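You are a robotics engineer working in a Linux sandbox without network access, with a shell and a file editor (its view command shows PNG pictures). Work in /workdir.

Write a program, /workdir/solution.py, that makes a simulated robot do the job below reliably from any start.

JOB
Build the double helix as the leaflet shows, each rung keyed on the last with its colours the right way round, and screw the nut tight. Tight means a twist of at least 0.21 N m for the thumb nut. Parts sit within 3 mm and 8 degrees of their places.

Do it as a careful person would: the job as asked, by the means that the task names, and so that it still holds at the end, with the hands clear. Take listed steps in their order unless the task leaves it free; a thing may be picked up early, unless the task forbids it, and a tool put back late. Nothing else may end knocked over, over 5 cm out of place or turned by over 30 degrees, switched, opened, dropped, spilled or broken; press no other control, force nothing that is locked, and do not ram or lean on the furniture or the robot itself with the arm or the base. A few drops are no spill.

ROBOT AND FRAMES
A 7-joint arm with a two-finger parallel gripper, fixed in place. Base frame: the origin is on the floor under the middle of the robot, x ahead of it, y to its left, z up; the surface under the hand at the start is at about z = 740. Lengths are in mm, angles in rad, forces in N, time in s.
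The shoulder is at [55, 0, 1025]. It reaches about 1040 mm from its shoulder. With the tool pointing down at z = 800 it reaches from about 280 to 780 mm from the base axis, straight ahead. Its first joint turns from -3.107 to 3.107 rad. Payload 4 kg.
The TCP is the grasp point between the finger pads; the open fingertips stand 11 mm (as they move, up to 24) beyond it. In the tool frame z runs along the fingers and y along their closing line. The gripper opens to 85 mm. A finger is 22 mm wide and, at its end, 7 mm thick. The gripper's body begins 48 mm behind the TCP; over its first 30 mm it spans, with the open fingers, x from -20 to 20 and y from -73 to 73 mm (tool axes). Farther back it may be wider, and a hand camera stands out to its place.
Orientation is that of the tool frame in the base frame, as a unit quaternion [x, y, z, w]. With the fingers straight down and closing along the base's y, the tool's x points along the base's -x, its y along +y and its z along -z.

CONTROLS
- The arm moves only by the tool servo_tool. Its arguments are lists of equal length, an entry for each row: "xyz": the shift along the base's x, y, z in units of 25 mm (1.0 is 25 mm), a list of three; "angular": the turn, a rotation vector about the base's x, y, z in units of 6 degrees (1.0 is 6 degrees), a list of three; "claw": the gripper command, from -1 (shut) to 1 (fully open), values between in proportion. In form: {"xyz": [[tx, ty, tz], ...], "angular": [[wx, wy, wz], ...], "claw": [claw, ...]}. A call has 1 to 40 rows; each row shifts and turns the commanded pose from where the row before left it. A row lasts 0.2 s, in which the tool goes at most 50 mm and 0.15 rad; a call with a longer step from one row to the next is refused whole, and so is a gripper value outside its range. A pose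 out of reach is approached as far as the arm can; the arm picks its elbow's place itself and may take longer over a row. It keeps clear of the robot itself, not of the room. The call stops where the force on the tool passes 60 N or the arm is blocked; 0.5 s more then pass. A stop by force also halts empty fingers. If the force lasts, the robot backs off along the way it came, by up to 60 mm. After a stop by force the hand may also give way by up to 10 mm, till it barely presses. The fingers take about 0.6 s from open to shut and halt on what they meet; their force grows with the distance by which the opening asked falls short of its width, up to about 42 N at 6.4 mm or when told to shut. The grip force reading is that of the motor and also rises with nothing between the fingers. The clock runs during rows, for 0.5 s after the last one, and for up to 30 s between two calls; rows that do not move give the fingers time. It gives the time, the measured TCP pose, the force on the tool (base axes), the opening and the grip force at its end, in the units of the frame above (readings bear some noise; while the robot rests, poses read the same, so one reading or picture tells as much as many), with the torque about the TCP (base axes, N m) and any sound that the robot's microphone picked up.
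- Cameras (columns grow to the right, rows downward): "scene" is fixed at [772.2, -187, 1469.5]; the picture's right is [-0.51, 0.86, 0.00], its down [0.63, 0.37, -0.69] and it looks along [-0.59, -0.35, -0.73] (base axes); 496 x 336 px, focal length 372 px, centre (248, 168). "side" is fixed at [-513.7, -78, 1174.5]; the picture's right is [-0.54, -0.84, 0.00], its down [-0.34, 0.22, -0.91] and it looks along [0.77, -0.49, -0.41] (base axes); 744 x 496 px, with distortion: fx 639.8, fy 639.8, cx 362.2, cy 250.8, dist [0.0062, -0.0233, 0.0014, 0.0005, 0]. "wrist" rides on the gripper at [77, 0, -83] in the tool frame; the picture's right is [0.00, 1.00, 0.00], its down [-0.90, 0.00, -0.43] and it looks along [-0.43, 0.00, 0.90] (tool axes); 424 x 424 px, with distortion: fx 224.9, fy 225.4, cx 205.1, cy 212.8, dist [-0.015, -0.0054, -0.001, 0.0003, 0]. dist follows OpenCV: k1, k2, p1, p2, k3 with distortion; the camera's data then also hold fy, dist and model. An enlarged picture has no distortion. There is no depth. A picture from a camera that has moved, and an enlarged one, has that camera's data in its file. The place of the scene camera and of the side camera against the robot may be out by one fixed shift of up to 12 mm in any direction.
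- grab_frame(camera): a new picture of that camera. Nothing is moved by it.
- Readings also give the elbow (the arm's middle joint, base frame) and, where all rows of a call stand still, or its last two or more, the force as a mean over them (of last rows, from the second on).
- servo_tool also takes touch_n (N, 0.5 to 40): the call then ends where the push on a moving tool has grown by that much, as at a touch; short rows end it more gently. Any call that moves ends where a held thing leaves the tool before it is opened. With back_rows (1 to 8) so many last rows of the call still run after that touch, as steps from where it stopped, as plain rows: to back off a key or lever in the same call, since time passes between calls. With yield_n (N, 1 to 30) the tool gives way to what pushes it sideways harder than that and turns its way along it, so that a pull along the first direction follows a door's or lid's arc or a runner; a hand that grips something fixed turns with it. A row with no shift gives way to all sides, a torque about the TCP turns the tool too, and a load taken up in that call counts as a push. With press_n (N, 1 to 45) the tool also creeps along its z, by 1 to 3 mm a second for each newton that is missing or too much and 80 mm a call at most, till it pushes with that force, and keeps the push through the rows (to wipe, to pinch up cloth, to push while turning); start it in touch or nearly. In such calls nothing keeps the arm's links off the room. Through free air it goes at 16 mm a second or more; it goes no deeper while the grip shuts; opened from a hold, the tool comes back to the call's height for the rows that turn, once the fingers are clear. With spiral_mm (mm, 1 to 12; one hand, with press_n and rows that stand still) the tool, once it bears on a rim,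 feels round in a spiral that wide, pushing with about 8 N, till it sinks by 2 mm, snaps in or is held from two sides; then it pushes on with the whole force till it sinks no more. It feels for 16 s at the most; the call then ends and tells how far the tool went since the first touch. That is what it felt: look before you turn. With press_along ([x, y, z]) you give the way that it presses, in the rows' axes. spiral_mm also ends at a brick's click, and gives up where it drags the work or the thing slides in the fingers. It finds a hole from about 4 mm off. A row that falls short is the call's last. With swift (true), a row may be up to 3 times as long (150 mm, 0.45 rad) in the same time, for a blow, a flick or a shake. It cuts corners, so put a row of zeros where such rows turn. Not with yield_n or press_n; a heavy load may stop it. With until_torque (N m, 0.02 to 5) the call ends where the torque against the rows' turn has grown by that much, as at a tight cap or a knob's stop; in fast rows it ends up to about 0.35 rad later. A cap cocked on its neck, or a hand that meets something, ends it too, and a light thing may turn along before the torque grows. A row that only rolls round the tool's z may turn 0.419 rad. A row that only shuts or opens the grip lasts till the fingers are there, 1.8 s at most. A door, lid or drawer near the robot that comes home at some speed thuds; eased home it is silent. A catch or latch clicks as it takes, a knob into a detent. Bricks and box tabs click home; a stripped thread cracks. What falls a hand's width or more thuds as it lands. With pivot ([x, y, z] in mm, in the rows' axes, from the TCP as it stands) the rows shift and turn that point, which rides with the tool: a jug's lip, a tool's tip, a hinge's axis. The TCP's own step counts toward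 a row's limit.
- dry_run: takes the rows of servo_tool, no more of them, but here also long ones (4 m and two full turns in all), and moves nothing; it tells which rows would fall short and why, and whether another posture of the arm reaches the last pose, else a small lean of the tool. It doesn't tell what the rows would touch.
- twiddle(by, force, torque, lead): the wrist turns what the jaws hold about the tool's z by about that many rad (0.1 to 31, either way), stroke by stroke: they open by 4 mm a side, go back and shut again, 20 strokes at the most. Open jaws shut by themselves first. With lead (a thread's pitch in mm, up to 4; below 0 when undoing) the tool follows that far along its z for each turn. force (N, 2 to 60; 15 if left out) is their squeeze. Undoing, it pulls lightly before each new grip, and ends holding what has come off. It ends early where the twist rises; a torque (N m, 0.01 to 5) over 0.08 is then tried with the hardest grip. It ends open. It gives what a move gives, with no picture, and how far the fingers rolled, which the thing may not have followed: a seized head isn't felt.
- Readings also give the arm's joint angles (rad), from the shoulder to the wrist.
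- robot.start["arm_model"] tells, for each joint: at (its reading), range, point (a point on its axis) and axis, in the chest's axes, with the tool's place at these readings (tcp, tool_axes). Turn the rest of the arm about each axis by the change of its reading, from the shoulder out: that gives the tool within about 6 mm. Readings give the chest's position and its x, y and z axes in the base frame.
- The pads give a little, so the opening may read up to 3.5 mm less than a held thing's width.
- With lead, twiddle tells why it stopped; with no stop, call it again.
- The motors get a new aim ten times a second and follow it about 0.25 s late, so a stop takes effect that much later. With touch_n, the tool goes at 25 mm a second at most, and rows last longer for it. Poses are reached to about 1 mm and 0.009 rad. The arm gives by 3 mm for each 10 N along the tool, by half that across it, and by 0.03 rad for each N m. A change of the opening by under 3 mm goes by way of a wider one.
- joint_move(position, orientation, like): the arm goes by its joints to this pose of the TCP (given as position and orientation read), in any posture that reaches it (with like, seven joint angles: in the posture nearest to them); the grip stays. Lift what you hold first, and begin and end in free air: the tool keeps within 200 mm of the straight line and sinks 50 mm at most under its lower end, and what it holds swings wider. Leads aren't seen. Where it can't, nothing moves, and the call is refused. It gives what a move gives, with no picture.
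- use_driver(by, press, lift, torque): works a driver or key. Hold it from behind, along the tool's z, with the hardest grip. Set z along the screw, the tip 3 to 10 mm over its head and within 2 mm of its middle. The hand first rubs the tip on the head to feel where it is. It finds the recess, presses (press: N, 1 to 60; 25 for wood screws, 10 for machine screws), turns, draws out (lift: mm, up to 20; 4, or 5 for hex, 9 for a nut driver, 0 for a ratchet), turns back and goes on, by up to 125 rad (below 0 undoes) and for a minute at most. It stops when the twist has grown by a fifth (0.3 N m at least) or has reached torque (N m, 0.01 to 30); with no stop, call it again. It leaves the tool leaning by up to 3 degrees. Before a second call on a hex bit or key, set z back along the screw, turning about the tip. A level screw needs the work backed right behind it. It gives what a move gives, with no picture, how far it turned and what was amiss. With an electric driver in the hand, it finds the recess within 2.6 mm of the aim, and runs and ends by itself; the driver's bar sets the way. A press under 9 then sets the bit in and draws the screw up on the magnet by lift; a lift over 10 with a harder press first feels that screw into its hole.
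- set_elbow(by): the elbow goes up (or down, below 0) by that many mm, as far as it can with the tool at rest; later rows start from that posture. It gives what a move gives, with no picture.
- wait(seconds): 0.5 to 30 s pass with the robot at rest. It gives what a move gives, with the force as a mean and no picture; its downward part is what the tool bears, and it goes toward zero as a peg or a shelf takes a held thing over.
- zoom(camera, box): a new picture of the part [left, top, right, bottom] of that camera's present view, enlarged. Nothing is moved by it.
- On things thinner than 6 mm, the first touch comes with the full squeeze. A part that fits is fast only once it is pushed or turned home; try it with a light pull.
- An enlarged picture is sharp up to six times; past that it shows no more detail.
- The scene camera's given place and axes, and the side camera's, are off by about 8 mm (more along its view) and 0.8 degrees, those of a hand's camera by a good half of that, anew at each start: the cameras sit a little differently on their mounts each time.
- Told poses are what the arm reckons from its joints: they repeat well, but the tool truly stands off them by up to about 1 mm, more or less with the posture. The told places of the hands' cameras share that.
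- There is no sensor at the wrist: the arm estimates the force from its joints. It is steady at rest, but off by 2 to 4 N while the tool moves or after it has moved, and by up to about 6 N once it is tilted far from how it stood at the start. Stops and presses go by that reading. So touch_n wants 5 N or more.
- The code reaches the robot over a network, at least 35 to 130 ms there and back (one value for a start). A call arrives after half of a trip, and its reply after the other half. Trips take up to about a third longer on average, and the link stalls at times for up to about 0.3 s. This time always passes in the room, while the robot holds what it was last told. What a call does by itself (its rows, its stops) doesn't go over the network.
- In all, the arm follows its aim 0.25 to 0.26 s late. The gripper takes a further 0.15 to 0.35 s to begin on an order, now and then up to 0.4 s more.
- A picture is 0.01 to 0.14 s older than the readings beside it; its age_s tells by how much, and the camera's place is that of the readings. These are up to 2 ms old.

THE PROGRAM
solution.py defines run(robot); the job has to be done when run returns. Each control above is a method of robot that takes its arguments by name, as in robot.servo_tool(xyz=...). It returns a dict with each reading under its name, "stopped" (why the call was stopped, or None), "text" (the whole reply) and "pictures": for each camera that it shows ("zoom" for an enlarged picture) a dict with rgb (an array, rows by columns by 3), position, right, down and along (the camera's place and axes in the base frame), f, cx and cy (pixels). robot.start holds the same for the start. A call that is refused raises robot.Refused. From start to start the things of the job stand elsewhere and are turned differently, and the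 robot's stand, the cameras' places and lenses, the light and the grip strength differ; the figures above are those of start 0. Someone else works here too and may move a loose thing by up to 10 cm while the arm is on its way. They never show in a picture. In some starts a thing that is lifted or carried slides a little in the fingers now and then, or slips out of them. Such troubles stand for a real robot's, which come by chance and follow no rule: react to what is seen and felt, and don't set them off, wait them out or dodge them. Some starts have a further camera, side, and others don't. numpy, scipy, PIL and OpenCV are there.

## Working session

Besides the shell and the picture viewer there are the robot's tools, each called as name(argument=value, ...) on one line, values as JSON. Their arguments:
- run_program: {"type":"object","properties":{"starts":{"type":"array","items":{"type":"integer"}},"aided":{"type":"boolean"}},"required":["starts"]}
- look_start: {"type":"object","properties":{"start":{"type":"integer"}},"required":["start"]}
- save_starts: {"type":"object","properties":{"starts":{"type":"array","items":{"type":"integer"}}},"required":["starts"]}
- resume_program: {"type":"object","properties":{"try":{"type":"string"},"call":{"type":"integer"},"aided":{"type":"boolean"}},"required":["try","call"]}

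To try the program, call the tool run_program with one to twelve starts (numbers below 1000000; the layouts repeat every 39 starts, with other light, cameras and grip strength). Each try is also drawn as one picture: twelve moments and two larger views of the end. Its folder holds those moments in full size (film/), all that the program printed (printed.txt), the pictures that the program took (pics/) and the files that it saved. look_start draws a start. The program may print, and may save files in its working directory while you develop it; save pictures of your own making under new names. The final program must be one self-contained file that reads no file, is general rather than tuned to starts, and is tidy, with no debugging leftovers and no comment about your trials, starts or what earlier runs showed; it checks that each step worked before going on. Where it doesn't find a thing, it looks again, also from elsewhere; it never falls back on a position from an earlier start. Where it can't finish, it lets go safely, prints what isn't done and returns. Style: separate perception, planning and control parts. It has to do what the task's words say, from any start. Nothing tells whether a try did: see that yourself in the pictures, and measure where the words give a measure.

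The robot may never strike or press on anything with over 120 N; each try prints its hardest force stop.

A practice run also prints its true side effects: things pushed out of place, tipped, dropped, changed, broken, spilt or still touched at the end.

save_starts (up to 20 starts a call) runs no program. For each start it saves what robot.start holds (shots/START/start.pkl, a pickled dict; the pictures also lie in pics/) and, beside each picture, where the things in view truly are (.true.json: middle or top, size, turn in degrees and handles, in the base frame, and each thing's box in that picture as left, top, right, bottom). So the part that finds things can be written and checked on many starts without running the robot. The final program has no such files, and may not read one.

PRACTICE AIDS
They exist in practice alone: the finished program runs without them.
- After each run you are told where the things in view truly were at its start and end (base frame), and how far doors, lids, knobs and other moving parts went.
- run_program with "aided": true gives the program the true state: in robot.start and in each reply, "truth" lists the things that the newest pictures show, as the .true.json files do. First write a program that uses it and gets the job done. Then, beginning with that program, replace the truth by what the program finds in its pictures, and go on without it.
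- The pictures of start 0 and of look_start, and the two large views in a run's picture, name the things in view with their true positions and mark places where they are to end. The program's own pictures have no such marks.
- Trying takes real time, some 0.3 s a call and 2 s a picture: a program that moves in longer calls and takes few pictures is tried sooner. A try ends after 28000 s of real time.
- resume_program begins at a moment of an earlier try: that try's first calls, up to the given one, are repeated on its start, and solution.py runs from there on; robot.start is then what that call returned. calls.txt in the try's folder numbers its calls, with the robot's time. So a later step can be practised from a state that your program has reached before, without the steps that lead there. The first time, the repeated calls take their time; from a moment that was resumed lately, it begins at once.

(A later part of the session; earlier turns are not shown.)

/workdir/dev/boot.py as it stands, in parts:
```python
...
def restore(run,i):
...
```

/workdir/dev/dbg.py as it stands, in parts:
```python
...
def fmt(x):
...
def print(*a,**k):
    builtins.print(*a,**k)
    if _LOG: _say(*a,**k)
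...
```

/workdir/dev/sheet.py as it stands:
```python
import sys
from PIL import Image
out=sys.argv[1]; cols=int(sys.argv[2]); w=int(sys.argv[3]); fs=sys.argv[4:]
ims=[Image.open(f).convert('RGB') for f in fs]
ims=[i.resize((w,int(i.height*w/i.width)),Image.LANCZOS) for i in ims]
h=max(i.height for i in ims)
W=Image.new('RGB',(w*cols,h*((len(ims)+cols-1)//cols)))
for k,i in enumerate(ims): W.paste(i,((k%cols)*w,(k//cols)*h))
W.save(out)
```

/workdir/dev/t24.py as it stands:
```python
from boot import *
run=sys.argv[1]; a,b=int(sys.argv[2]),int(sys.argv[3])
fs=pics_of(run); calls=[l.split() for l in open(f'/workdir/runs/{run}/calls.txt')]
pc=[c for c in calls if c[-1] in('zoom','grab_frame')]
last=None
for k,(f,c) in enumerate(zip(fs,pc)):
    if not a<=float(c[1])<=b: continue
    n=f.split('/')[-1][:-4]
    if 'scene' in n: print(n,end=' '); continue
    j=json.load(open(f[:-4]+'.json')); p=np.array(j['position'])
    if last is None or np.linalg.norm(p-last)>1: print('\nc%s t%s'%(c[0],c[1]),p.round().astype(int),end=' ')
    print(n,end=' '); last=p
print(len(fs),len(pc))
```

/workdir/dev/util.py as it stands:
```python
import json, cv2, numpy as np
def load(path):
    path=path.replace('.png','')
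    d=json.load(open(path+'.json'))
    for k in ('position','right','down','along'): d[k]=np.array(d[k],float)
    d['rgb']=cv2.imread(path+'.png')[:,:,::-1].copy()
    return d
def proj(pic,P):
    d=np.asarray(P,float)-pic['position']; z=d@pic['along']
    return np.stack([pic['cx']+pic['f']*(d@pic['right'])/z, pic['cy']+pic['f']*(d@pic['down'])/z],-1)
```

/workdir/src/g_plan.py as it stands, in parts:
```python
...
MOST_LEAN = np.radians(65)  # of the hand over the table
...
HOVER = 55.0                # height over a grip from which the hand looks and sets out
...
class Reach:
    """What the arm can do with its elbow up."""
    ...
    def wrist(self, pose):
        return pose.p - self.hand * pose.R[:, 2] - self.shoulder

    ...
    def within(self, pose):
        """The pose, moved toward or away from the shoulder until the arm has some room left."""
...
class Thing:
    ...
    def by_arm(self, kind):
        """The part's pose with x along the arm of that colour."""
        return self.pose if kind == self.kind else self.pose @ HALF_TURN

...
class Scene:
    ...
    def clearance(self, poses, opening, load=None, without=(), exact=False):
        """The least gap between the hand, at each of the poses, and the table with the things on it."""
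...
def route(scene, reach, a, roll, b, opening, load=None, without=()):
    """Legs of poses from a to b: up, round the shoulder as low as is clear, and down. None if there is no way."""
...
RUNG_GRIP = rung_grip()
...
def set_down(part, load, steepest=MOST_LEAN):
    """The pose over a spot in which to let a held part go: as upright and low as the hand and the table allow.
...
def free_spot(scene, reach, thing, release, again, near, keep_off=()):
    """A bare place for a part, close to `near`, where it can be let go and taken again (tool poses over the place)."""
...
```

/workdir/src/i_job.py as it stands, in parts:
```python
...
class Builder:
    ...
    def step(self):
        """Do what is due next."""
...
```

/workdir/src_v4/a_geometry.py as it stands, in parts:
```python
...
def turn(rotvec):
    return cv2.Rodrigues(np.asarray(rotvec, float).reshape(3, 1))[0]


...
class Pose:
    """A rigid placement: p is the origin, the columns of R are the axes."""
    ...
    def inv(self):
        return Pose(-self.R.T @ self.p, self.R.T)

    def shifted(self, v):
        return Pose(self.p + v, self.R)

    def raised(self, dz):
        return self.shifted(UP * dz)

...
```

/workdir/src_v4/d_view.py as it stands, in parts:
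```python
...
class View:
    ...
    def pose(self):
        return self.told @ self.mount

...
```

```bash
cd /workdir && tail -22 runs/044_start7/trace.txt | cut -c1-260; echo; grep -a -B14 -A12 "none <" runs/044_start2/trace.txt | cut -c1-230
```

```text
travel True t567 <-101.9 -571.9 825.6|-22.6 6.9 91.2> e[0. 0. 0.] F[0.8, -0.8, 1.0] o28.1 j[ 0.8 -1.   2.6  1.2  0.   1.1 -2.7]   [613.29 1.15 0.82 -2.40]
#140 neighbours #141 measure measure fallen red 0.91 <-77.1 -551.1 763.8|22.8 -7.1 -89.0>
shut t572 <-79.8 -577.5 774.9|-22.8 7.1 91.1> e[-0.1  0.5  0.3] F[0.4, -2.2, 1.1] o14.0 j[ 0.8 -1.1  2.6  1.2  0.   1.  -2.7]  
#142 held held 0.85 33.65 <27.2 0.1 8.8|0.2 0.1 179.9>
#143 stand_has_moved #144 stand_from_afar afar 0.80 [ 0.28 -0.09]
travel True t585 <-76.1 -571.7 829.0|-62.0 12.1 -90.1> e[0. 0. 0.] F[-0.4, 0.1, 2.8] o14.0 j[ 1.5 -1.3  2.6  1.1  1.4  1.8 -0.6]   [622.99 1.48 0.54 -0.54]
#145 held held 0.80 29.00 <28.1 0.3 9.7|0.4 2.3 -179.9>
put t588 <-75.2 -576.1 789.3|-61.6 10.7 -88.0> e[ 0.5 -5.1 14.2] F[-0.1, 1.4, 0.0] o14.0 j[ 1.5 -1.3  2.6  1.2  1.5  1.7 -0.7]  ['the forearm leant on something, up to 45 N', 'hardest press of base, trunk or arm so far: 45 N'] 116.02 <-1.5 -13.8 -7.5|-0.4 -0.6
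#146 stand_has_moved #147 stand_from_afar afar 0.46 [ 1.84 -5.11]
#148 stand_has_moved #149 stand_from_afar afar 0.88 [-0.16 -1.13]
travel True t598 <48.8 -531.1 1036.4|-0.1 -20.2 -91.3> e[0. 0. 0.] F[-1.0, -1.1, 1.1] o20.9 j[ 0.7 -0.6  1.8  1.6  0.8  1.1 -0.6]  ['hardest press of base, trunk or arm so far: 46 N'] [521.66 0.90 0.78 -0.00]
travel True t603 <-183.3 -473.3 1035.8|0.1 -20.1 -116.8> e[0. 0. 0.] F[1.6, -0.8, 0.4] o20.9 j[ 0.3 -0.6  1.9  1.6  0.7  1.1 -0.6]  ['hardest press of base, trunk or arm so far: 46 N'] [521.66 0.90 0.78 0.00]
travel True t607 <-103.4 -646.8 1035.4|0.2 -20.1 -104.4> e[0. 0. 0.] F[-0.1, -1.5, 0.3] o20.9 j[ 0.8 -0.8  2.   1.1  0.9  1.3 -0.5]  ['hardest press of base, trunk or arm so far: 46 N'] [636.71 1.10 0.89 0.00]
#150 from_all_round all round red 0.93 <-126.0 -600.1 763.9|-23.1 7.1 99.1> 155.88
all round green 0.83 <-163.6 -546.6 740.4|0.0 -0.0 88.6> 0.04
CYCLE mid from 156 let go 117 com 34.8 to 156 moved 30 <27.2 0.1 8.8|0.2 0.1 179.9> 
travel True t618 <-156.3 -569.8 819.9|-23.0 7.0 98.7> e[0. 0. 0.] F[0.5, 0.1, 1.1] o20.0 j[ 0.7 -1.2  2.3  1.   0.4  1.3 -2.7]  ['hardest press of base, trunk or arm so far: 46 N'] [655.15 1.34 0.90 -2.27]
#151 neighbours #152 measure measure fallen red 0.88 <-125.7 -599.8 763.7|-22.6 7.0 99.1>
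shut t623 <-134.3 -571.8 769.7|-22.5 6.9 99.4> e[-0.1  0.  -0.1] F[-0.6, -1.6, 2.2] o14.0 j[ 0.7 -1.2  2.3  1.1  0.4  1.2 -2.7]  ['hardest press of base, trunk or arm so far: 46 N']
#153 held held 0.95 35.50 <-28.3 -0.1 10.7|-0.2 0.0 0.3>
Setback there is no clear way for the hand
Setback there is no clear way for the hand

travel True t236 <82.9 -516.5 823.9|0.0 19.9 -39.2> e[0. 0. 0.] F[1.9, -0.5, 0.9] o29.6 j[ 1.3 -1.1  2.1  1.3  1.   1.6  0.1]   [599.51 1.27 0.93 0.61]
#59 neighbours #60 measure measure green 0.96 <0.4 0.0 0.3|0.0 0.0 0.0> 1.00
shut t240 <84.1 -517.4 768.4|0.0 19.9 -39.2> e[ 0.4 -1.  -0.1] F[1.0, -0.4, 1.9] o14.0 j[ 1.3 -1.2  2.2  1.3  1.1  1.5  0.1]  
#61 held held 0.92 48.58 <-22.4 -0.2 38.8|-0.0 19.8 0.4>
#62 stand_has_moved #63 stand_from_afar afar 0.96 [-0.01 -0.03]
travel True t247 <75.2 -506.1 825.6|-60.2 0.1 -77.2> e[0. 0. 0.] F[1.0, -0.9, 0.6] o14.0 j[ 1.7 -1.1  2.6  1.6  1.4  1.7 -1.2]   [526.62 1.29 0.50 -1.02]
#64 held held 0.89 47.00 <-22.1 0.2 38.4|0.0 19.8 0.2>
put t250 <74.4 -504.5 771.2|-60.3 0.1 -77.3> e[-0.2  0.6  1. ] F[0.4, -0.5, 1.8] o14.0 j[ 1.8 -1.2  2.6  1.6  1.4  1.6 -1.2]   62.14 <-0.5 -1.0 0.7|-0.1 0.1 0.1>
#65 stand_has_moved #66 stand_from_afar afar 0.80 [-0.34  0.21]
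travel True t259 <165.0 -385.7 1036.1|0.1 -19.9 -74.7> e[0. 0. 0.] F[1.2, -0.6, 1.4] o20.8 j[ 0.4 -0.4  1.4  2.   0.6  1.  -0.6]   [421.49 0.83 0.74 0.00]
travel True t264 <-69.7 -379.7 1035.6|-0.1 -20.3 -109.1> e[0. 0. 0.] F[1.5, -0.2, 1.2] o20.8 j[-0.1 -0.4  1.3  2.   0.7  1.  -0.7]   [421.49 0.83 0.74 0.00]
travel True t268 <42.9 -531.3 1034.6|0.1 -19.6 -92.1> e[0. 0. 0.] F[-0.3, -0.5, 1.1] o20.8 j[ 0.7 -0.6  1.8  1.6  0.8  1.1 -0.6]   [521.30 0.90 0.78 -0.00]
#67 from_all_round travel True t272 <-133.0 -508.3 1035.1|0.0 -20.2 -110.5> e[0. 0. 0.] F[0.7, -1.3, 1.5] o20.8 j[ 0.4 -0.6  1.8  1.6  0.8  1.1 -0.6]   [530.81 0.91 0.79 0.00]
#68 from_all_round travel True t278 <219.5 -519.1 1035.2|-0.3 -20.1 -73.0> e[0. 0. 0.] F[0.1, -0.4, 0.5] o20.8 j[ 1.  -0.6  1.8  1.6  0.8  1.1 -0.6]   [530.81 0.91 0.79 -0.00]
#69 from_all_round CYCLE to side from 0 let go 62 com 17.5 none <-22.4 -0.2 38.8|-0.0 19.8 0.4> missing
travel True t284 <341.9 -345.1 1135.6|0.1 -20.1 -51.0> e[0. 0. 0.] F[0.1, -0.4, 1.9] o20.8 j[ 1.  -0.4  1.4  1.6  0.6  1.3 -0.5]   [525.78 1.16 0.92 -0.00]
#70 nut #71 measure measure nut 0.93 <0.1 0.2 0.0|0.0 0.0 -8.9> 0.00
unwound t292 <342.0 -345.4 1135.7|-0.0 -20.0 -50.9> e[0. 0. 0.] F[1.0, 0.9, 1.7] o85.2 j[-1.   0.1 -0.1  1.6  0.   1.2 -0. ]  
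travel True t297 <118.4 -425.8 1126.2|0.1 -43.2 -82.2> e[0. 0. 0.] F[1.0, -0.1, 1.9] o85.2 j[-1.2 -0.2  0.2  2.1  0.1  0.5 -0.1]   [394.48 0.55 0.52 0.00]
travel True t300 <120.0 -441.0 1135.3|0.1 -19.7 -82.5> e[0. 0. 0.] F[1.3, 0.0, 0.5] o85.2 j[-1.2  0.1  0.3  1.6 -0.   1.2  0. ]   [525.78 1.16 0.92 -0.00]
travel True t306 <-119.5 -409.0 1135.4|0.2 -20.2 -113.4> e[0. 0. 0.] F[-0.1, 0.0, 1.2] o85.2 j[-1.5  0.1  0.6  1.6 -0.1  1.2  0.1]   [525.78 1.16 0.92 0.00]
leaflet 1.00 <97.6 -764.0 745.2|0.0 -0.1 -174.6>
stock 4 <184.4 -645.9 739.5|0.0 0.0 4.3> [[red <208.0 -477.1 739.5|0.0 0.0 -109.6>] [red <37.5 -647.4 739.5|0.0 0.0 -102.7>] [green <319.3 -474.0 739.5|0.0 0.0 -74.0>] [green <-132.7 -614.9 739.5|0.0 0.0 58.7>] [red <308.2 -633.9 
#72 begin_watch #73 stand_from_afar afar 0.92 [0.01 0.  ]
travel True t318 <-115.2 -586.0 823.4|-0.3 20.0 58.3> e[0. 0. 0.] F[0.7, 0.4, 1.7] o30.4 j[-1.8  0.7 -0.   1.6  0.3  0.5  2.6]   [518.46 0.47 0.44 2.65]
#74 neighbours #75 measure measure green 0.95 <0.4 0.0 0.3|0.0 0.0 0.0> 1.00
shut t323 <-115.7 -586.5 768.5|-0.1 20.3 57.8> e[-0.6 -0.1 -0. ] F[0.3, 1.4, 1.3] o14.0 j[-1.8  0.8  0.   1.6  0.3  0.3  2.6]  
```

```bash
cd /workdir && grep -a -B6 -A3 "not seen in the fingers" runs/044_start4/trace.txt runs/044_start10/trace.txt | cut -c1-300; echo; tail -42 runs/044_start6/trace.txt | cut -c1-200;  grep -a -B8 -A3 "did not get where" runs/044_start11/trace.txt | cut -c1-300
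```

```text
runs/044_start4/trace.txt-CYCLE to side from 0 let go 63 com 17.2 to 0 moved 13 <-21.4 -0.0 38.4|-0.5 19.7 0.2> 
runs/044_start4/trace.txt-#68 stand_has_moved #69 stand_from_afar afar 0.88 [-0.    0.02]
runs/044_start4/trace.txt-travel True t342 <457.6 -261.7 824.3|-0.0 19.8 15.4> e[0. 0. 0.] F[0.1, -0.4, 1.6] o30.0 j[ 2.1 -1.3  1.7  1.5  1.2  1.8 -0.1]   [559.24 1.17 0.90 0.57]
runs/044_start4/trace.txt-#70 neighbours #71 measure measure green 0.94 <0.4 -0.1 0.4|-0.0 0.0 0.0> 1.00
runs/044_start4/trace.txt-shut t347 <458.2 -261.6 769.4|0.1 20.0 14.9> e[0.4 0.  0.3] F[-1.0, -0.1, -0.4] o14.0 j[ 2.1 -1.4  1.8  1.5  1.3  1.7 -0.1]  
runs/044_start4/trace.txt-#72 held held 0.39 -11.50 <-31.9 0.7 15.4|-1.4 -24.6 -0.3>
runs/044_start4/trace.txt:Setback the green and blue rung is not seen in the fingers
runs/044_start4/trace.txt-#73 stand_has_moved #74 stand_from_afar afar 0.82 [ 0.03 -0.1 ]
runs/044_start4/trace.txt-!! t352 <457.7 -261.1 799.3|0.1 20.0 14.9> e[ -9.5  -7.3 -24.7] F[0.1, 0.6, 0.8] o0.0 j[ 2.1 -1.3  1.8  1.5  1.2  1.7 -0.1] stopped in row 1: the held thing left the tool; the commanded pose is now the measured one 
runs/044_start4/trace.txt-?? short t352 <457.7 -261.1 799.3|0.1 20.0 14.9> e[0. 0. 0.] F[0.1, 0.6, 0.8] o0.0 j[ 2.1 -1.3  1.8  1.5  1.2  1.7 -0.1] stopped in row 1: the held thing left the tool; the commanded pose is now the measured one  <467.2 -253.8 824.0|0.1 20.0 -0.0> stopped in row 1: the held
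--
runs/044_start10/trace.txt-CYCLE to side from 0 let go 62 com 17.1 to 0 moved 13 <-21.5 -0.3 38.6|0.1 19.6 0.0> 
runs/044_start10/trace.txt-#24 stand_has_moved #25 stand_from_afar afar 0.75 [ 0.03 -0.05]
runs/044_start10/trace.txt-travel True t122 <335.5 -400.4 823.1|0.0 19.8 -26.8> e[0. 0. 0.] F[-0.7, -0.3, 0.0] o30.0 j[-1.   0.9 -0.2  1.3  0.3  1.3  0.3]   [587.72 1.28 0.95 0.35]
runs/044_start10/trace.txt-#26 neighbours #27 measure measure green 0.96 <0.5 0.0 0.4|0.0 0.1 0.1> 1.00
runs/044_start10/trace.txt-shut t128 <335.7 -400.4 768.8|-0.0 19.9 -26.2> e[ 0.   0.2 -0. ] F[-0.5, 2.0, 0.9] o14.0 j[-1.   1.  -0.1  1.3  0.3  1.2  0.3]  
runs/044_start10/trace.txt-#28 held held 0.34 -20.00 <-11.8 -3.2 18.7|1.3 -17.9 4.7>
runs/044_start10/trace.txt:Setback the green and blue rung is not seen in the fingers
runs/044_start10/trace.txt-#29 stand_has_moved #30 stand_from_afar afar 0 None
runs/044_start10/trace.txt-!! t133 <336.2 -400.0 798.9|0.1 19.9 -26.2> e[-13.5 -23.5 -24.5] F[0.9, 0.3, 0.2] o0.0 j[-1.   0.9 -0.1  1.3  0.3  1.2  0.3] stopped in row 1: the held thing left the tool; the commanded pose is now the measured one 
runs/044_start10/trace.txt-?? short t133 <336.2 -400.0 798.9|0.1 19.9 -26.2> e[0. 0. 0.] F[0.9, 0.3, 0.2] o0.0 j[-1.   0.9 -0.1  1.3  0.3  1.2  0.3] stopped in row 1: the held thing left the tool; the commanded pose is now the measured one  <349.7 -376.5 823.4|-0.0 19.9 30.3> stopped in row 1: the h

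travel True t598 <260.6 -281.6 1035.4|0.4 -20.2 -54.9> e[0. 0. 0.] F[-0.3, -0.1, -1.4] o20.8 j[-1.  -0.1 -0.1  2.1 -0.   0.8  0. ]   [385.22 0.84 0.75 0.00]
travel True t603 <38.7 -344.1 1035.1|-0.1 -20.0 -93.6> e[0. 0. 0.] F[0.9, 0.8, -1.6] o20.8 j[-1.3 -0.1  0.3  2.1  0.1  0.8 -0.1]   [385.22 0.84 0.75 0.00]
travel True t607 <189.3 -455.2 1035.6|-0.2 -20.1 -74.2> e[0. 0. 0.] F[-0.7, 0.2, -1.1] o20.8 j[-1.1  0.2  0.2  1.8 -0.   0.9  0. ]   [475.19 0.85 0.75 -0.00]
#147 from_all_round all round red 0.52 <279.9 -387.3 740.3|-0.5 0.5 -85.8> 0.70
all round green 0.54 <155.7 -416.6 740.2|-3.3 -0.6 157.7> 3.39
CYCLE to side from 0 let go 62 com 17.2 to 3 moved 22 <-21.3 -0.0 38.0|-0.1 19.8 0.5> 
#148 stand_has_moved #149 stand_from_afar afar 0.83 [-0.09  0.05]
travel True t617 <105.9 -401.9 824.0|-3.3 19.4 156.8> e[0. 0. 0.] F[0.4, 0.3, 0.0] o28.1 j[-1.4  0.6  0.4  2.1 -0.9  0.7 -1.1]   [392.49 0.61 0.46 -1.30]
#150 neighbours #151 measure measure fallen green 0.94 <155.4 -417.5 740.2|-0.1 0.0 157.8>
shut t622 <124.6 -404.6 771.5|0.1 19.9 157.6> e[0.6 0.1 0.2] F[-0.6, 0.4, -0.2] o14.0 j[-1.5  0.7  0.2  2.1 -1.1  0.5 -0.8]  
#152 held held 0.93 52.50 <-20.9 0.1 40.2|-0.3 19.8 0.3>
#153 stand_has_moved #154 stand_from_afar afar 0.83 [-0.02  0.03]
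travel True t628 <139.9 -410.4 826.2|-60.2 -0.1 132.9> e[0. 0. 0.] F[-0.2, 2.0, -0.2] o14.0 j[-1.6  1.2  0.4  1.2 -0.8  1.9 -1.8]   [606.05 1.72 0.85 -2.01]
#155 held held 0.89 48.50 <-21.0 0.2 40.4|-0.3 19.6 0.2>
put t632 <139.8 -410.6 772.1|-60.5 0.2 132.8> e[0.  0.1 0.9] F[-0.8, 1.0, 4.6] o14.0 j[-1.6  1.3  0.4  1.2 -0.8  1.8 -1.8]   62.39 <0.1 -1.1 0.5|-0.3 0.2 0.2>
#156 stand_has_moved #157 stand_from_afar afar 0 None
#158 stand_has_moved #159 stand_from_afar afar 0.74 [-0.35 -0.08]
travel True t644 <260.1 -281.7 1035.9|-0.0 -20.0 -54.6> e[0. 0. 0.] F[0.7, 0.5, -2.2] o20.8 j[-0.6 -0.1  0.3  2.1  0.1  0.8 -0.1]   [384.79 0.84 0.75 -0.00]
travel True t649 <36.8 -343.4 1035.3|-0.1 -20.0 -93.7> e[0. 0. 0.] F[0.8, 0.0, -1.1] o20.8 j[-0.9 -0.2  0.6  2.1  0.2  0.9 -0.2]   [384.79 0.84 0.75 0.00]
travel True t653 <189.1 -454.4 1036.3|0.1 -20.0 -74.3> e[0. 0. 0.] F[0.5, 0.7, -2.0] o20.8 j[-0.8  0.2  0.6  1.8 -0.2  0.9  0.2]   [474.63 0.85 0.75 -0.00]
#160 from_all_round all round green 0.50 <151.8 -404.2 740.9|-3.1 -0.2 166.4> 3.14
CYCLE to back from 3 let go 63 com 17.0 to 3 moved 25 <-20.9 0.1 40.2|-0.3 19.8 0.3> 
#161 stand_has_moved #162 stand_from_afar afar 0.79 [-0.08 -0.05]
travel True t663 <99.8 -396.4 823.8|-3.2 19.7 165.6> e[0. 0. 0.] F[-0.2, 0.2, -0.3] o28.1 j[-1.3  0.6  0.7  2.  -1.   0.9 -0.8]   [402.62 0.68 0.52 -1.17]
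#163 neighbours #164 measure measure fallen green 0.94 <151.1 -404.5 740.0|-0.1 0.0 166.1>
shut t668 <118.5 -396.8 770.9|0.1 20.1 166.1> e[ 0.4 -0.3 -0.2] F[0.2, -0.6, 0.2] o14.0 j[-1.3  0.7  0.6  2.1 -1.2  0.8 -0.6]  
#165 held held 0.91 49.50 <-21.0 0.1 40.7|-0.6 20.1 0.5>
#166 stand_has_moved #167 stand_from_afar afar 0.76 [-0.15 -0.02]
travel True t675 <139.3 -411.0 826.7|-60.1 0.2 132.7> e[0. 0. 0.] F[-1.9, 2.0, -0.2] o14.0 j[-1.5  1.2  0.5  1.2 -0.8  1.9 -1.8]   [605.62 1.72 0.85 -2.01]
#168 held held 0.90 49.50 <-21.3 0.2 40.1|-0.5 20.0 0.3>
put t678 <139.8 -410.8 772.4|-60.0 0.0 132.7> e[ 0.1 -0.7  1. ] F[-0.7, 2.8, 3.9] o14.0 j[-1.6  1.3  0.4  1.2 -0.8  1.8 -1.8]   62.72 <-0.2 -0.6 1.0|0.1 -0.0 0.0>
#169 stand_has_moved #170 stand_from_afar afar 0 None
#171 stand_has_moved #172 stand_from_afar afar 0.75 [ 0.13 -0.04]
travel True t691 <259.7 -282.8 1036.1|0.1 -20.2 -55.0> e[0. 0. 0.] F[-0.3, -0.2, -1.8] o20.8 j[-0.7 -0.1  0.3  2.1  0.1  0.8 -0.1]   [385.21 0.84 0.75 -0.00]
travel True t695 <37.4 -343.8 1036.2|0.0 -20.0 -93.3> e[0. 0. 0.] F[1.5, 0.0, -1.4] o20.8 j[-1.  -0.2  0.6  2.1  0.2  0.9 -0.2]   [385.21 0.84 0.75 0.00]
travel True t700 <188.7 -455.2 1035.3|-0.1 -19.6 -74.7> e[0. 0. 0.] F[0.3, 1.3, -1.1] o20.8 j[-0.9  0.2  0.5  1.8 -0.1  0.9  0.1]   [475.18 0.85 0.75 -0.00]
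#173 from_all_round all round red 0.51 <280.5 -387.7 739.7|-0.0 0.5 -85.8> 0.53
travel True t705 <16.3 -486.2 1036.2|0.2 -20.4 -94.9> e[0. 0. 0.] F[1.4, 0.2, -0.8] o20.8 j[-1.2  0.2  0.6  1.7 -0.2  0.9  0.2]   [486.92 0.86 0.76 0.00]
#174 from_all_round all round red 0.51 <280.5 -387.7 739.8|-0.0 0.4 -85.9> 0.43
travel True t712 <351.9 -392.2 1035.7|-0.2 -20.1 -53.6> e[0. 0. 0.] F[0.1, 0.2, -1.4] o20.8 j[-0.7  0.2  0.3  1.7 -0.1  0.9  0.1]   [486.92 0.86 0.76 0.00]
#175 from_all_round all round red 0.56 <279.9 -386.3 740.7|0.8 0.5 -85.9> 0.94
CYCLE to back from 3 let go 63 com 17.0 to 0 moved 107 <-21.0 0.1 40.7|-0.6 20.1 0.5> missing
shut t411 <-213.0 -658.8 776.1|3.8 -8.2 -65.5> e[-0.4 -0.4 -0.3] F[0.9, 0.3, 1.8] o9.9 j[-2.   1.2  0.2  0.6 -0.3  1.3  1. ]  
#101 held held 0.88 26.75 <-30.0 11.7 18.9|-89.8 0.3 -1.2>
?? short t425 <203.9 -603.6 1040.6|-34.7 -9.5 95.0> e[0. 0. 0.] F[0.7, -0.4, 0.7] o9.9 j[-1.4  1.   0.9  0.5 -1.3  2.  -3.1]  ['out of reach, approached as far as the arm can: row 8 (row 8: joint 6, 7 at its end (1 is at the shoulder); short by 17.0 mm and 0.052 rad)'] <274.7 -658.1 964.8|-41.9 -9.7
travel False t426 <203.7 -603.5 1040.3|-34.5 -9.5 95.1> e[0. 0. 0.] F[1.7, -0.4, 0.3] o9.9 j[-1.4  1.   0.9  0.5 -1.3  2.  -3.1]   [586.54 0.84 0.39 -3.08]
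?? short t427 <214.1 -611.1 1038.8|-36.1 -9.0 88.8> e[0. 0. 0.] F[1.5, -0.3, 0.7] o9.9 j[-1.3  1.   1.1  0.7 -1.5  2.  -3.1]  ['out of reach, approached as far as the arm can: row 3 (row 3: joint 6, 7 at its end (1 is at the shoulder); short by 9.0 mm and 0.052 rad)'] <243.9 -636.2 953.5|-38.8 -9.6 
travel False t428 <213.9 -610.9 1039.5|-36.1 -9.0 88.8> e[0. 0. 0.] F[2.1, 0.0, -1.0] o9.9 j[-1.3  1.   1.1  0.7 -1.5  2.  -3.1]   [586.54 0.84 0.39 -3.08]
?? short t429 <218.1 -613.7 1038.6|-37.0 -8.8 86.6> e[0. 0. 0.] F[0.3, -0.8, 1.0] o9.9 j[-1.3  1.   1.2  0.7 -1.6  2.1 -3.1]  ['out of reach, approached as far as the arm can: row 2 (row 2: joint 6, 7 at its end (1 is at the shoulder); short by 8.0 mm and 0.052 rad)'] <248.5 -639.1 953.0|-39.5 -9.4 
travel False t430 <218.1 -613.7 1038.5|-37.0 -8.8 86.6> e[0. 0. 0.] F[0.8, -0.8, 1.4] o9.9 j[-1.3  1.   1.2  0.7 -1.6  2.1 -3.1]   [586.54 0.84 0.39 -3.08]
Setback the hand did not get where it was sent
#102 stand_has_moved #103 stand_from_afar afar 0.87 [-0.09 -0.04]
travel True t446 <-175.2 -599.0 824.0|42.9 -0.1 89.2> e[0. 0. 0.] F[-0.3, -0.1, 1.8] o9.9 j[-1.6  1.   0.1  1.2  0.8  1.1  2.7]   [601.88 1.08 0.56 2.66]
#104 held held 0.85 22.30 <-30.8 9.7 19.4|-89.6 0.3 0.8>
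```

```bash
cd /workdir && grep -al "leant on" runs/*/trace.txt runs/*/printed.txt; cat > dev/t36.py <<'EOF'
exec(open('/workdir/dev/boot.py').read())
st=pickle.load(open('/workdir/shots/7/start.pkl','rb')); m=st['arm_model']; reach=Reach(st)
chest=Pose(st['chest position'],np.array(st['chest axes']).T)
def fk(q):
    T=Pose(); pts=[]
    for p,a,at,x in zip(m['point'],m['axis'],m['at'],q):
        pts.append(chest(T(np.array(p,float))))
        T=T@Pose(np.array(p,float),turn(np.array(a)*(x-at)))@Pose(-np.array(p,float))
    return np.array(pts+[chest(T(np.array(m['tcp'],float)))])
print(reach.upper,reach.fore,reach.hand,reach.shoulder); print(m['range'])
print(fk([1.5,-1.3,2.6,1.2,1.5,1.7,-0.7]).round())
sn=pickle.load(open('/workdir/runs/044_start7/snaps.pkl','rb'))
print([(i,s['name']) for i,s in enumerate(sn)][-12:])
look,name,args=restore('044_start7',153); scene=look.scene; hand=look.eyes.hand
part,ld=args; ld=Pose.step((-28.3,-0.1,10.7,0,0,0))@ld.shifted(-ld.p)
print(fmt(hand.pose),fmt(ld),fmt(scene.stand),fmt(scene.leaflet))
again=part.pose.inv()@part.by_arm(part.kind)@RUNG_GRIP
for lean in np.multiply(MOST_LEAN,(1,0.7,0.4)):
    release=set_down(part,ld,lean)@ld.inv()
    spot=free_spot(scene,reach,part,release,again,hand.pose.p)
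    goal=reach.within(spot.raised(HOVER)@release)
    legs=route(scene,reach,hand.aim,hand.roll,goal,14,ld)
    print(fmt(spot),fmt(goal),legs is None,scene.clearance([hand.aim,goal,goal.raised(60),goal.raised(120),goal.raised(200)],14,ld), reach.wrist(goal)+reach.shoulder)
EOF
python dev/t36.py
```

```text
runs/044_start10/trace.txt
runs/044_start11/trace.txt
runs/044_start7/trace.txt
420.77491695624116 314.42433694958476 309.5001615508528 [  60.1    -0.11 1024.7 ]
[[-3.05433, 3.05433], [-2.19911, 2.19911], [-3.05433, 3.05433], [0.03491, 2.53073], [-3.05433, 3.05433], [-2.04204, 2.04204], [-3.05433, 3.05433]]
[[  60.   -0.  896.]
 [  65.   -0. 1025.]
 [  57. -203. 1081.]
 [  49. -405. 1140.]
 [ 146. -528. 1003.]
 [ 192. -591.  932.]
 [  43. -582.  858.]
 [ -85. -574.  795.]]
[(142, 'held'), (143, 'stand_has_moved'), (144, 'stand_from_afar'), (145, 'held'), (146, 'stand_has_moved'), (147, 'stand_from_afar'), (148, 'stand_has_moved'), (149, 'stand_from_afar'), (150, 'from_all_round'), (151, 'neighbours'), (152, 'measure'), (153, 'held')]
<-156.1 -568.9 820.2|-22.5 6.9 99.4> <-28.3 -0.1 10.7|-0.1 -0.2 0.2> <167.7 -536.5 740.0|0.0 0.0 -170.1> <296.7 -705.1 740.0|0.0 0.0 172.9>
<287.7 -436.5 740.0|0.0 0.0 -30.0> <298.4 -446.1 829.9|61.9 -12.0 -30.1> True [15.49  5.79  5.79 23.59 81.76] [ 132.32 -666.32  970.3 ]
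<-52.3 -556.5 740.0|0.0 0.0 120.0> <-52.9 -527.7 833.7|41.9 -9.7 120.0> False [ 15.49  44.65  79.12 112.86 151.3 ] [ 146.71 -459.29 1060.14]
<-32.3 -516.5 740.0|0.0 0.0 -120.0> <-39.8 -547.1 828.6|-25.0 6.4 -119.7> False [ 15.49  49.59 107.13 127.96 157.53] [  58.2  -639.38 1107.31]
```

```bash
cd /workdir && python dev/t24.py 044_start6 595 612; python dev/t24.py 044_start2 255 280; cat src/d_view.py
```

```text
c432 t597.9 [ 285 -317 1139] 465_zoom 
c435 t602.7 [  36 -388 1139] 468_zoom 
c438 t607.0 [ 202 -497 1139] 471_zoom 173 173

c193 t258.7 [ 176 -428 1141] 215_zoom 
c196 t263.5 [ -84 -421 1140] 218_zoom 
c199 t268.0 [  41 -576 1139] 222_zoom 
c202 t272.3 [-148 -549 1140] 225_zoom 
c205 t278.7 [ 232 -561 1140] 228_zoom 170 170
# --------------------------------------------------------------------------
# Perception: pictures and edge fitting
# --------------------------------------------------------------------------

class View:
    """A picture without distortion and the pose of its camera (x right, y down, z along)."""

    def __init__(self, picture, mount=None, screens=()):
        rgb, self.f = np.asarray(picture["rgb"]), float(picture["f"])
        self.centre = np.array([picture["cx"], picture["cy"]], float) - 0.5
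        if picture.get("dist") is not None:
            lens = np.array([[self.f, 0, self.centre[0]], [0, picture.get("fy", self.f), self.centre[1]], [0, 0, 1]])
            plain = lens.copy()
            plain[1, 1] = self.f
            rgb = cv2.undistort(rgb, lens, np.array(picture["dist"], float), None, plain)
        self.rgb = rgb.astype(np.float32)
        axes = np.array([picture["right"], picture["down"], picture["along"]], float).T
        self.told = Pose(picture["position"], Rotation.from_matrix(axes).as_matrix())
        self.mount = mount or Pose()
        self.screens = list(screens)

    @property
    def pose(self):
        return self.told @ self.mount

    def behind(self, screens):
        """The same view, with more known things in the way."""
        view = copy.copy(self)
        view.screens = self.screens + list(screens)
        return view

    def pixels(self, local):
        return self.centre + self.f * local[..., :2] / np.maximum(local[..., 2:], 1e-3)

    def project(self, points):
        return self.pixels(self.pose.inv()(points))

    def rays(self, uv):
        uv = (np.asarray(uv, float) - self.centre) / self.f
        return unit(np.concatenate([uv, np.ones_like(uv[..., :1])], -1) @ self.pose.R.T)

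    def on_plane(self, uv, z):
        rays, eye = self.rays(uv), self.pose.p
        return eye + rays * ((z - eye[2]) / np.minimum(rays[..., 2:], -1e-3))

    def shows(self, points, border=2.0):
        """Which points lie in the picture and are not behind something known."""
        points = np.atleast_2d(points)
        local = self.pose.inv()(points)
        uv = self.pixels(local)
        size = np.array(self.rgb.shape[1::-1]) - 1
        ok = (local[:, 2] > 1) & (uv > border).all(1) & (uv < size - border).all(1)
        for shapes, pose in self.screens:
            back = pose.inv()
            ok &= ~hidden_by(shapes, back(points), back(self.pose.p), 0.0)
        return ok

    def sample(self, uv, image=None):
        uv = np.asarray(uv, np.float32)
        return cv2.remap(self.rgb if image is None else image, uv[..., 0], uv[..., 1], cv2.INTER_LINEAR,
                         borderMode=cv2.BORDER_REPLICATE)


class Match:
    """The edges of a placed model, each paired with the edge found near it in one view."""

    def __init__(self, view, shapes, pose, reach_mm):
        self.view = view
        points, tangents = visible_outline(shapes, pose.inv()(view.pose.p))
        depth = np.linalg.norm(pose(points) - view.pose.p, axis=1)
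        self.scale = view.f / max(np.median(depth), 1.0)
        reach = int(np.clip(reach_mm * self.scale, 2.5, 70) + 0.5)
        keep = view.shows(pose(points), border=4)
        points, tangents = points[keep], tangents[keep]
        self.expected = len(points)
        uv = view.project(pose(points))
        along = unit(view.project(pose(points + 0.1 * tangents)) - uv)
        normal = along[:, ::-1] * [1, -1]
        offset, strength = self.search(uv, along, normal, reach) if len(points) else (np.zeros(0),) * 2
        found = strength > EDGE_CONTRAST
        self.points, self.normal = points[found], normal[found]
        self.target = (uv + offset[:, None] * normal)[found]
        self.weight = np.sqrt(np.minimum(strength[found] / (4 * EDGE_CONTRAST), 1))

    def search(self, uv, along, normal, reach):
        """Offset and contrast of the best edge on each normal."""
        s = np.arange(-reach - 4, reach + 4.1, 0.5)
        line = uv[:, None] + s[None, :, None] * normal[:, None]
        colour = np.mean([self.view.sample(line + k * along[:, None]) for k in (-2, -1, 0, 1, 2)], 0)
        slope = np.linalg.norm(ndimage.gaussian_filter1d(colour, 2.0, axis=1, order=1), axis=2) * 2
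        slope /= ndimage.uniform_filter1d(colour.mean(2), 13, axis=1) + 25
        peak = (slope >= np.roll(slope, 1, 1)) & (slope > np.roll(slope, -1, 1)) & (np.abs(s) <= reach)
        score = np.where(peak, np.minimum(slope, 6 * EDGE_CONTRAST + 0.1 * slope), 0)
        best = np.clip((score * np.exp(-0.8 * (s / reach) ** 2)).argmax(1), 1, len(s) - 2)
        rows = np.arange(len(uv))
        a, b, c = (slope[rows, best + k] for k in (-1, 0, 1))
        offset = s[best] + 0.25 * np.clip((a - c) / np.minimum(a - 2 * b + c, -1e-9), -2, 2)
        return offset, np.where(peak[rows, best], b, 0)

    def errors(self, pose, camera=None):
        """Pixels between each model edge and its partner."""
        local = ((camera or self.view.pose).inv() @ pose)(self.points)
        return ((self.view.pixels(local) - self.target) * self.normal).sum(1)


def robust_solve(residuals, steps, spread, prior=None, rounds=5):
    """Least squares that ignores stray edges. `residuals(x)` gives errors and their weights."""
    x = np.zeros(len(steps))
    e, w = residuals(x)
    J = np.stack([(residuals(d)[0] - e) / h for d, h in zip(np.diag(steps), steps)], 1)
    for k in range(rounds):
        c = w * w / (1 + (e / spread) ** 2) ** (1 if k < 2 else 2)
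        H, g = (J.T * c) @ J + 1e-9 * np.eye(len(x)), (J.T * c) @ e
        if prior is not None:
            stiffness, offset = prior
            H, g = H + np.diag(stiffness), g + stiffness * (x + offset)
        x = x - np.linalg.solve(H, g)
        e = residuals(x)[0]
    return x


def fit(views, shapes, start, reaches, slack):
    """Pull a model onto the edges in the views, searching ever closer (`reaches`, in mm).

    `slack` tells how far the model may leave `start` along and about its own axes.
    Returns the pose and the share of its outline that the pictures confirm.
    """
    pose, stiffness = start, 1 / np.asarray(slack, float) ** 2
    for reach in reaches:
        matches = [m for m in (Match(view, shapes, pose, reach) for view in views) if len(m.points)]
        if sum(len(m.points) for m in matches) < 12:
            return pose, 0.0
        spread = np.concatenate([np.full(len(m.points), max(0.4 * reach * m.scale, 0.7)) for m in matches])
        weight = np.concatenate([m.weight for m in matches]) / spread
        away = start.inv() @ pose

        def residuals(x):
            return np.concatenate([m.errors(pose @ Pose.step(x)) for m in matches]), weight

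        pose = pose @ Pose.step(robust_solve(residuals, [0.01] * 3 + [1e-4] * 3, spread,
                                             (stiffness, np.r_[away.p, rotvec(away.R)])))
    good = sum(int((np.abs(m.errors(pose)) < max(0.8, 0.18 * m.scale)).sum()) for m in matches)
    return pose, good / sum(m.expected for m in matches)


def best_fit(views, shapes, guesses, reaches, slack, enough=0.7):
    """The best of the fits from several guesses; a good one ends the search."""
    best = (guesses[0], 0.0)
    for guess in guesses:
        best = max(best, fit(views, shapes, guess, reaches, slack), key=lambda f: f[1])
        if best[1] >= enough:
            break
    return best
```

```bash
cd /workdir && grep -a "leant on" runs/044_start10/trace.txt runs/044_start11/trace.txt | cut -c1-330; python dev/sheet.py dev/o.png 3 424 runs/044_start6/pics/{465,468,471}_zoom.png runs/044_start2/pics/{215,218,222}_zoom.png
```

```text
runs/044_start10/trace.txt:put t325 <631.9 -217.8 782.5|-59.4 1.3 159.7> e[ 1.8 -7.9 11.4] F[-0.4, -0.5, 0.5] o14.0 j[-0.6  1.4  0.4  0.9 -1.2  1.7 -2.3]  ['the forearm leant on something, up to 33 N'] 63.01 <-0.2 -6.4 13.1|1.1 1.2 0.6>
runs/044_start10/trace.txt:put t375 <633.0 -214.4 777.7|-59.8 0.6 162.1> e[ 2.1 -4.8  7.3] F[-0.9, -0.4, 0.0] o14.0 j[-0.7  1.4  0.1  0.8 -1.   1.7 -2.4]  ['the forearm leant on something, up to 23 N'] 62.73 <-1.0 -4.4 8.0|0.5 0.4 0.3>
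runs/044_start10/trace.txt:put t425 <630.1 -213.6 773.2|-59.8 0.7 161.7> e[ 0.1 -3.7  2.8] F[0.0, -2.2, 2.0] o14.0 j[-0.8  1.4  0.1  0.8 -0.9  1.6 -2.4]  ['the forearm leant on something, up to 13 N'] 63.53 <0.1 -0.8 5.0|0.5 0.7 0.4>
runs/044_start11/trace.txt:put t187 <372.9 -689.5 784.2|-62.0 12.7 81.9> e[ 0.6 -4.9 10.2] F[3.4, -1.6, 3.4] o14.0 j[-1.3  1.3  0.5  1.1 -1.8  1.3 -2.2]  ['the forearm leant on something, up to 24 N'] 61.03 <-3.2 -8.6 7.2|0.4 0.4 0.6>
```

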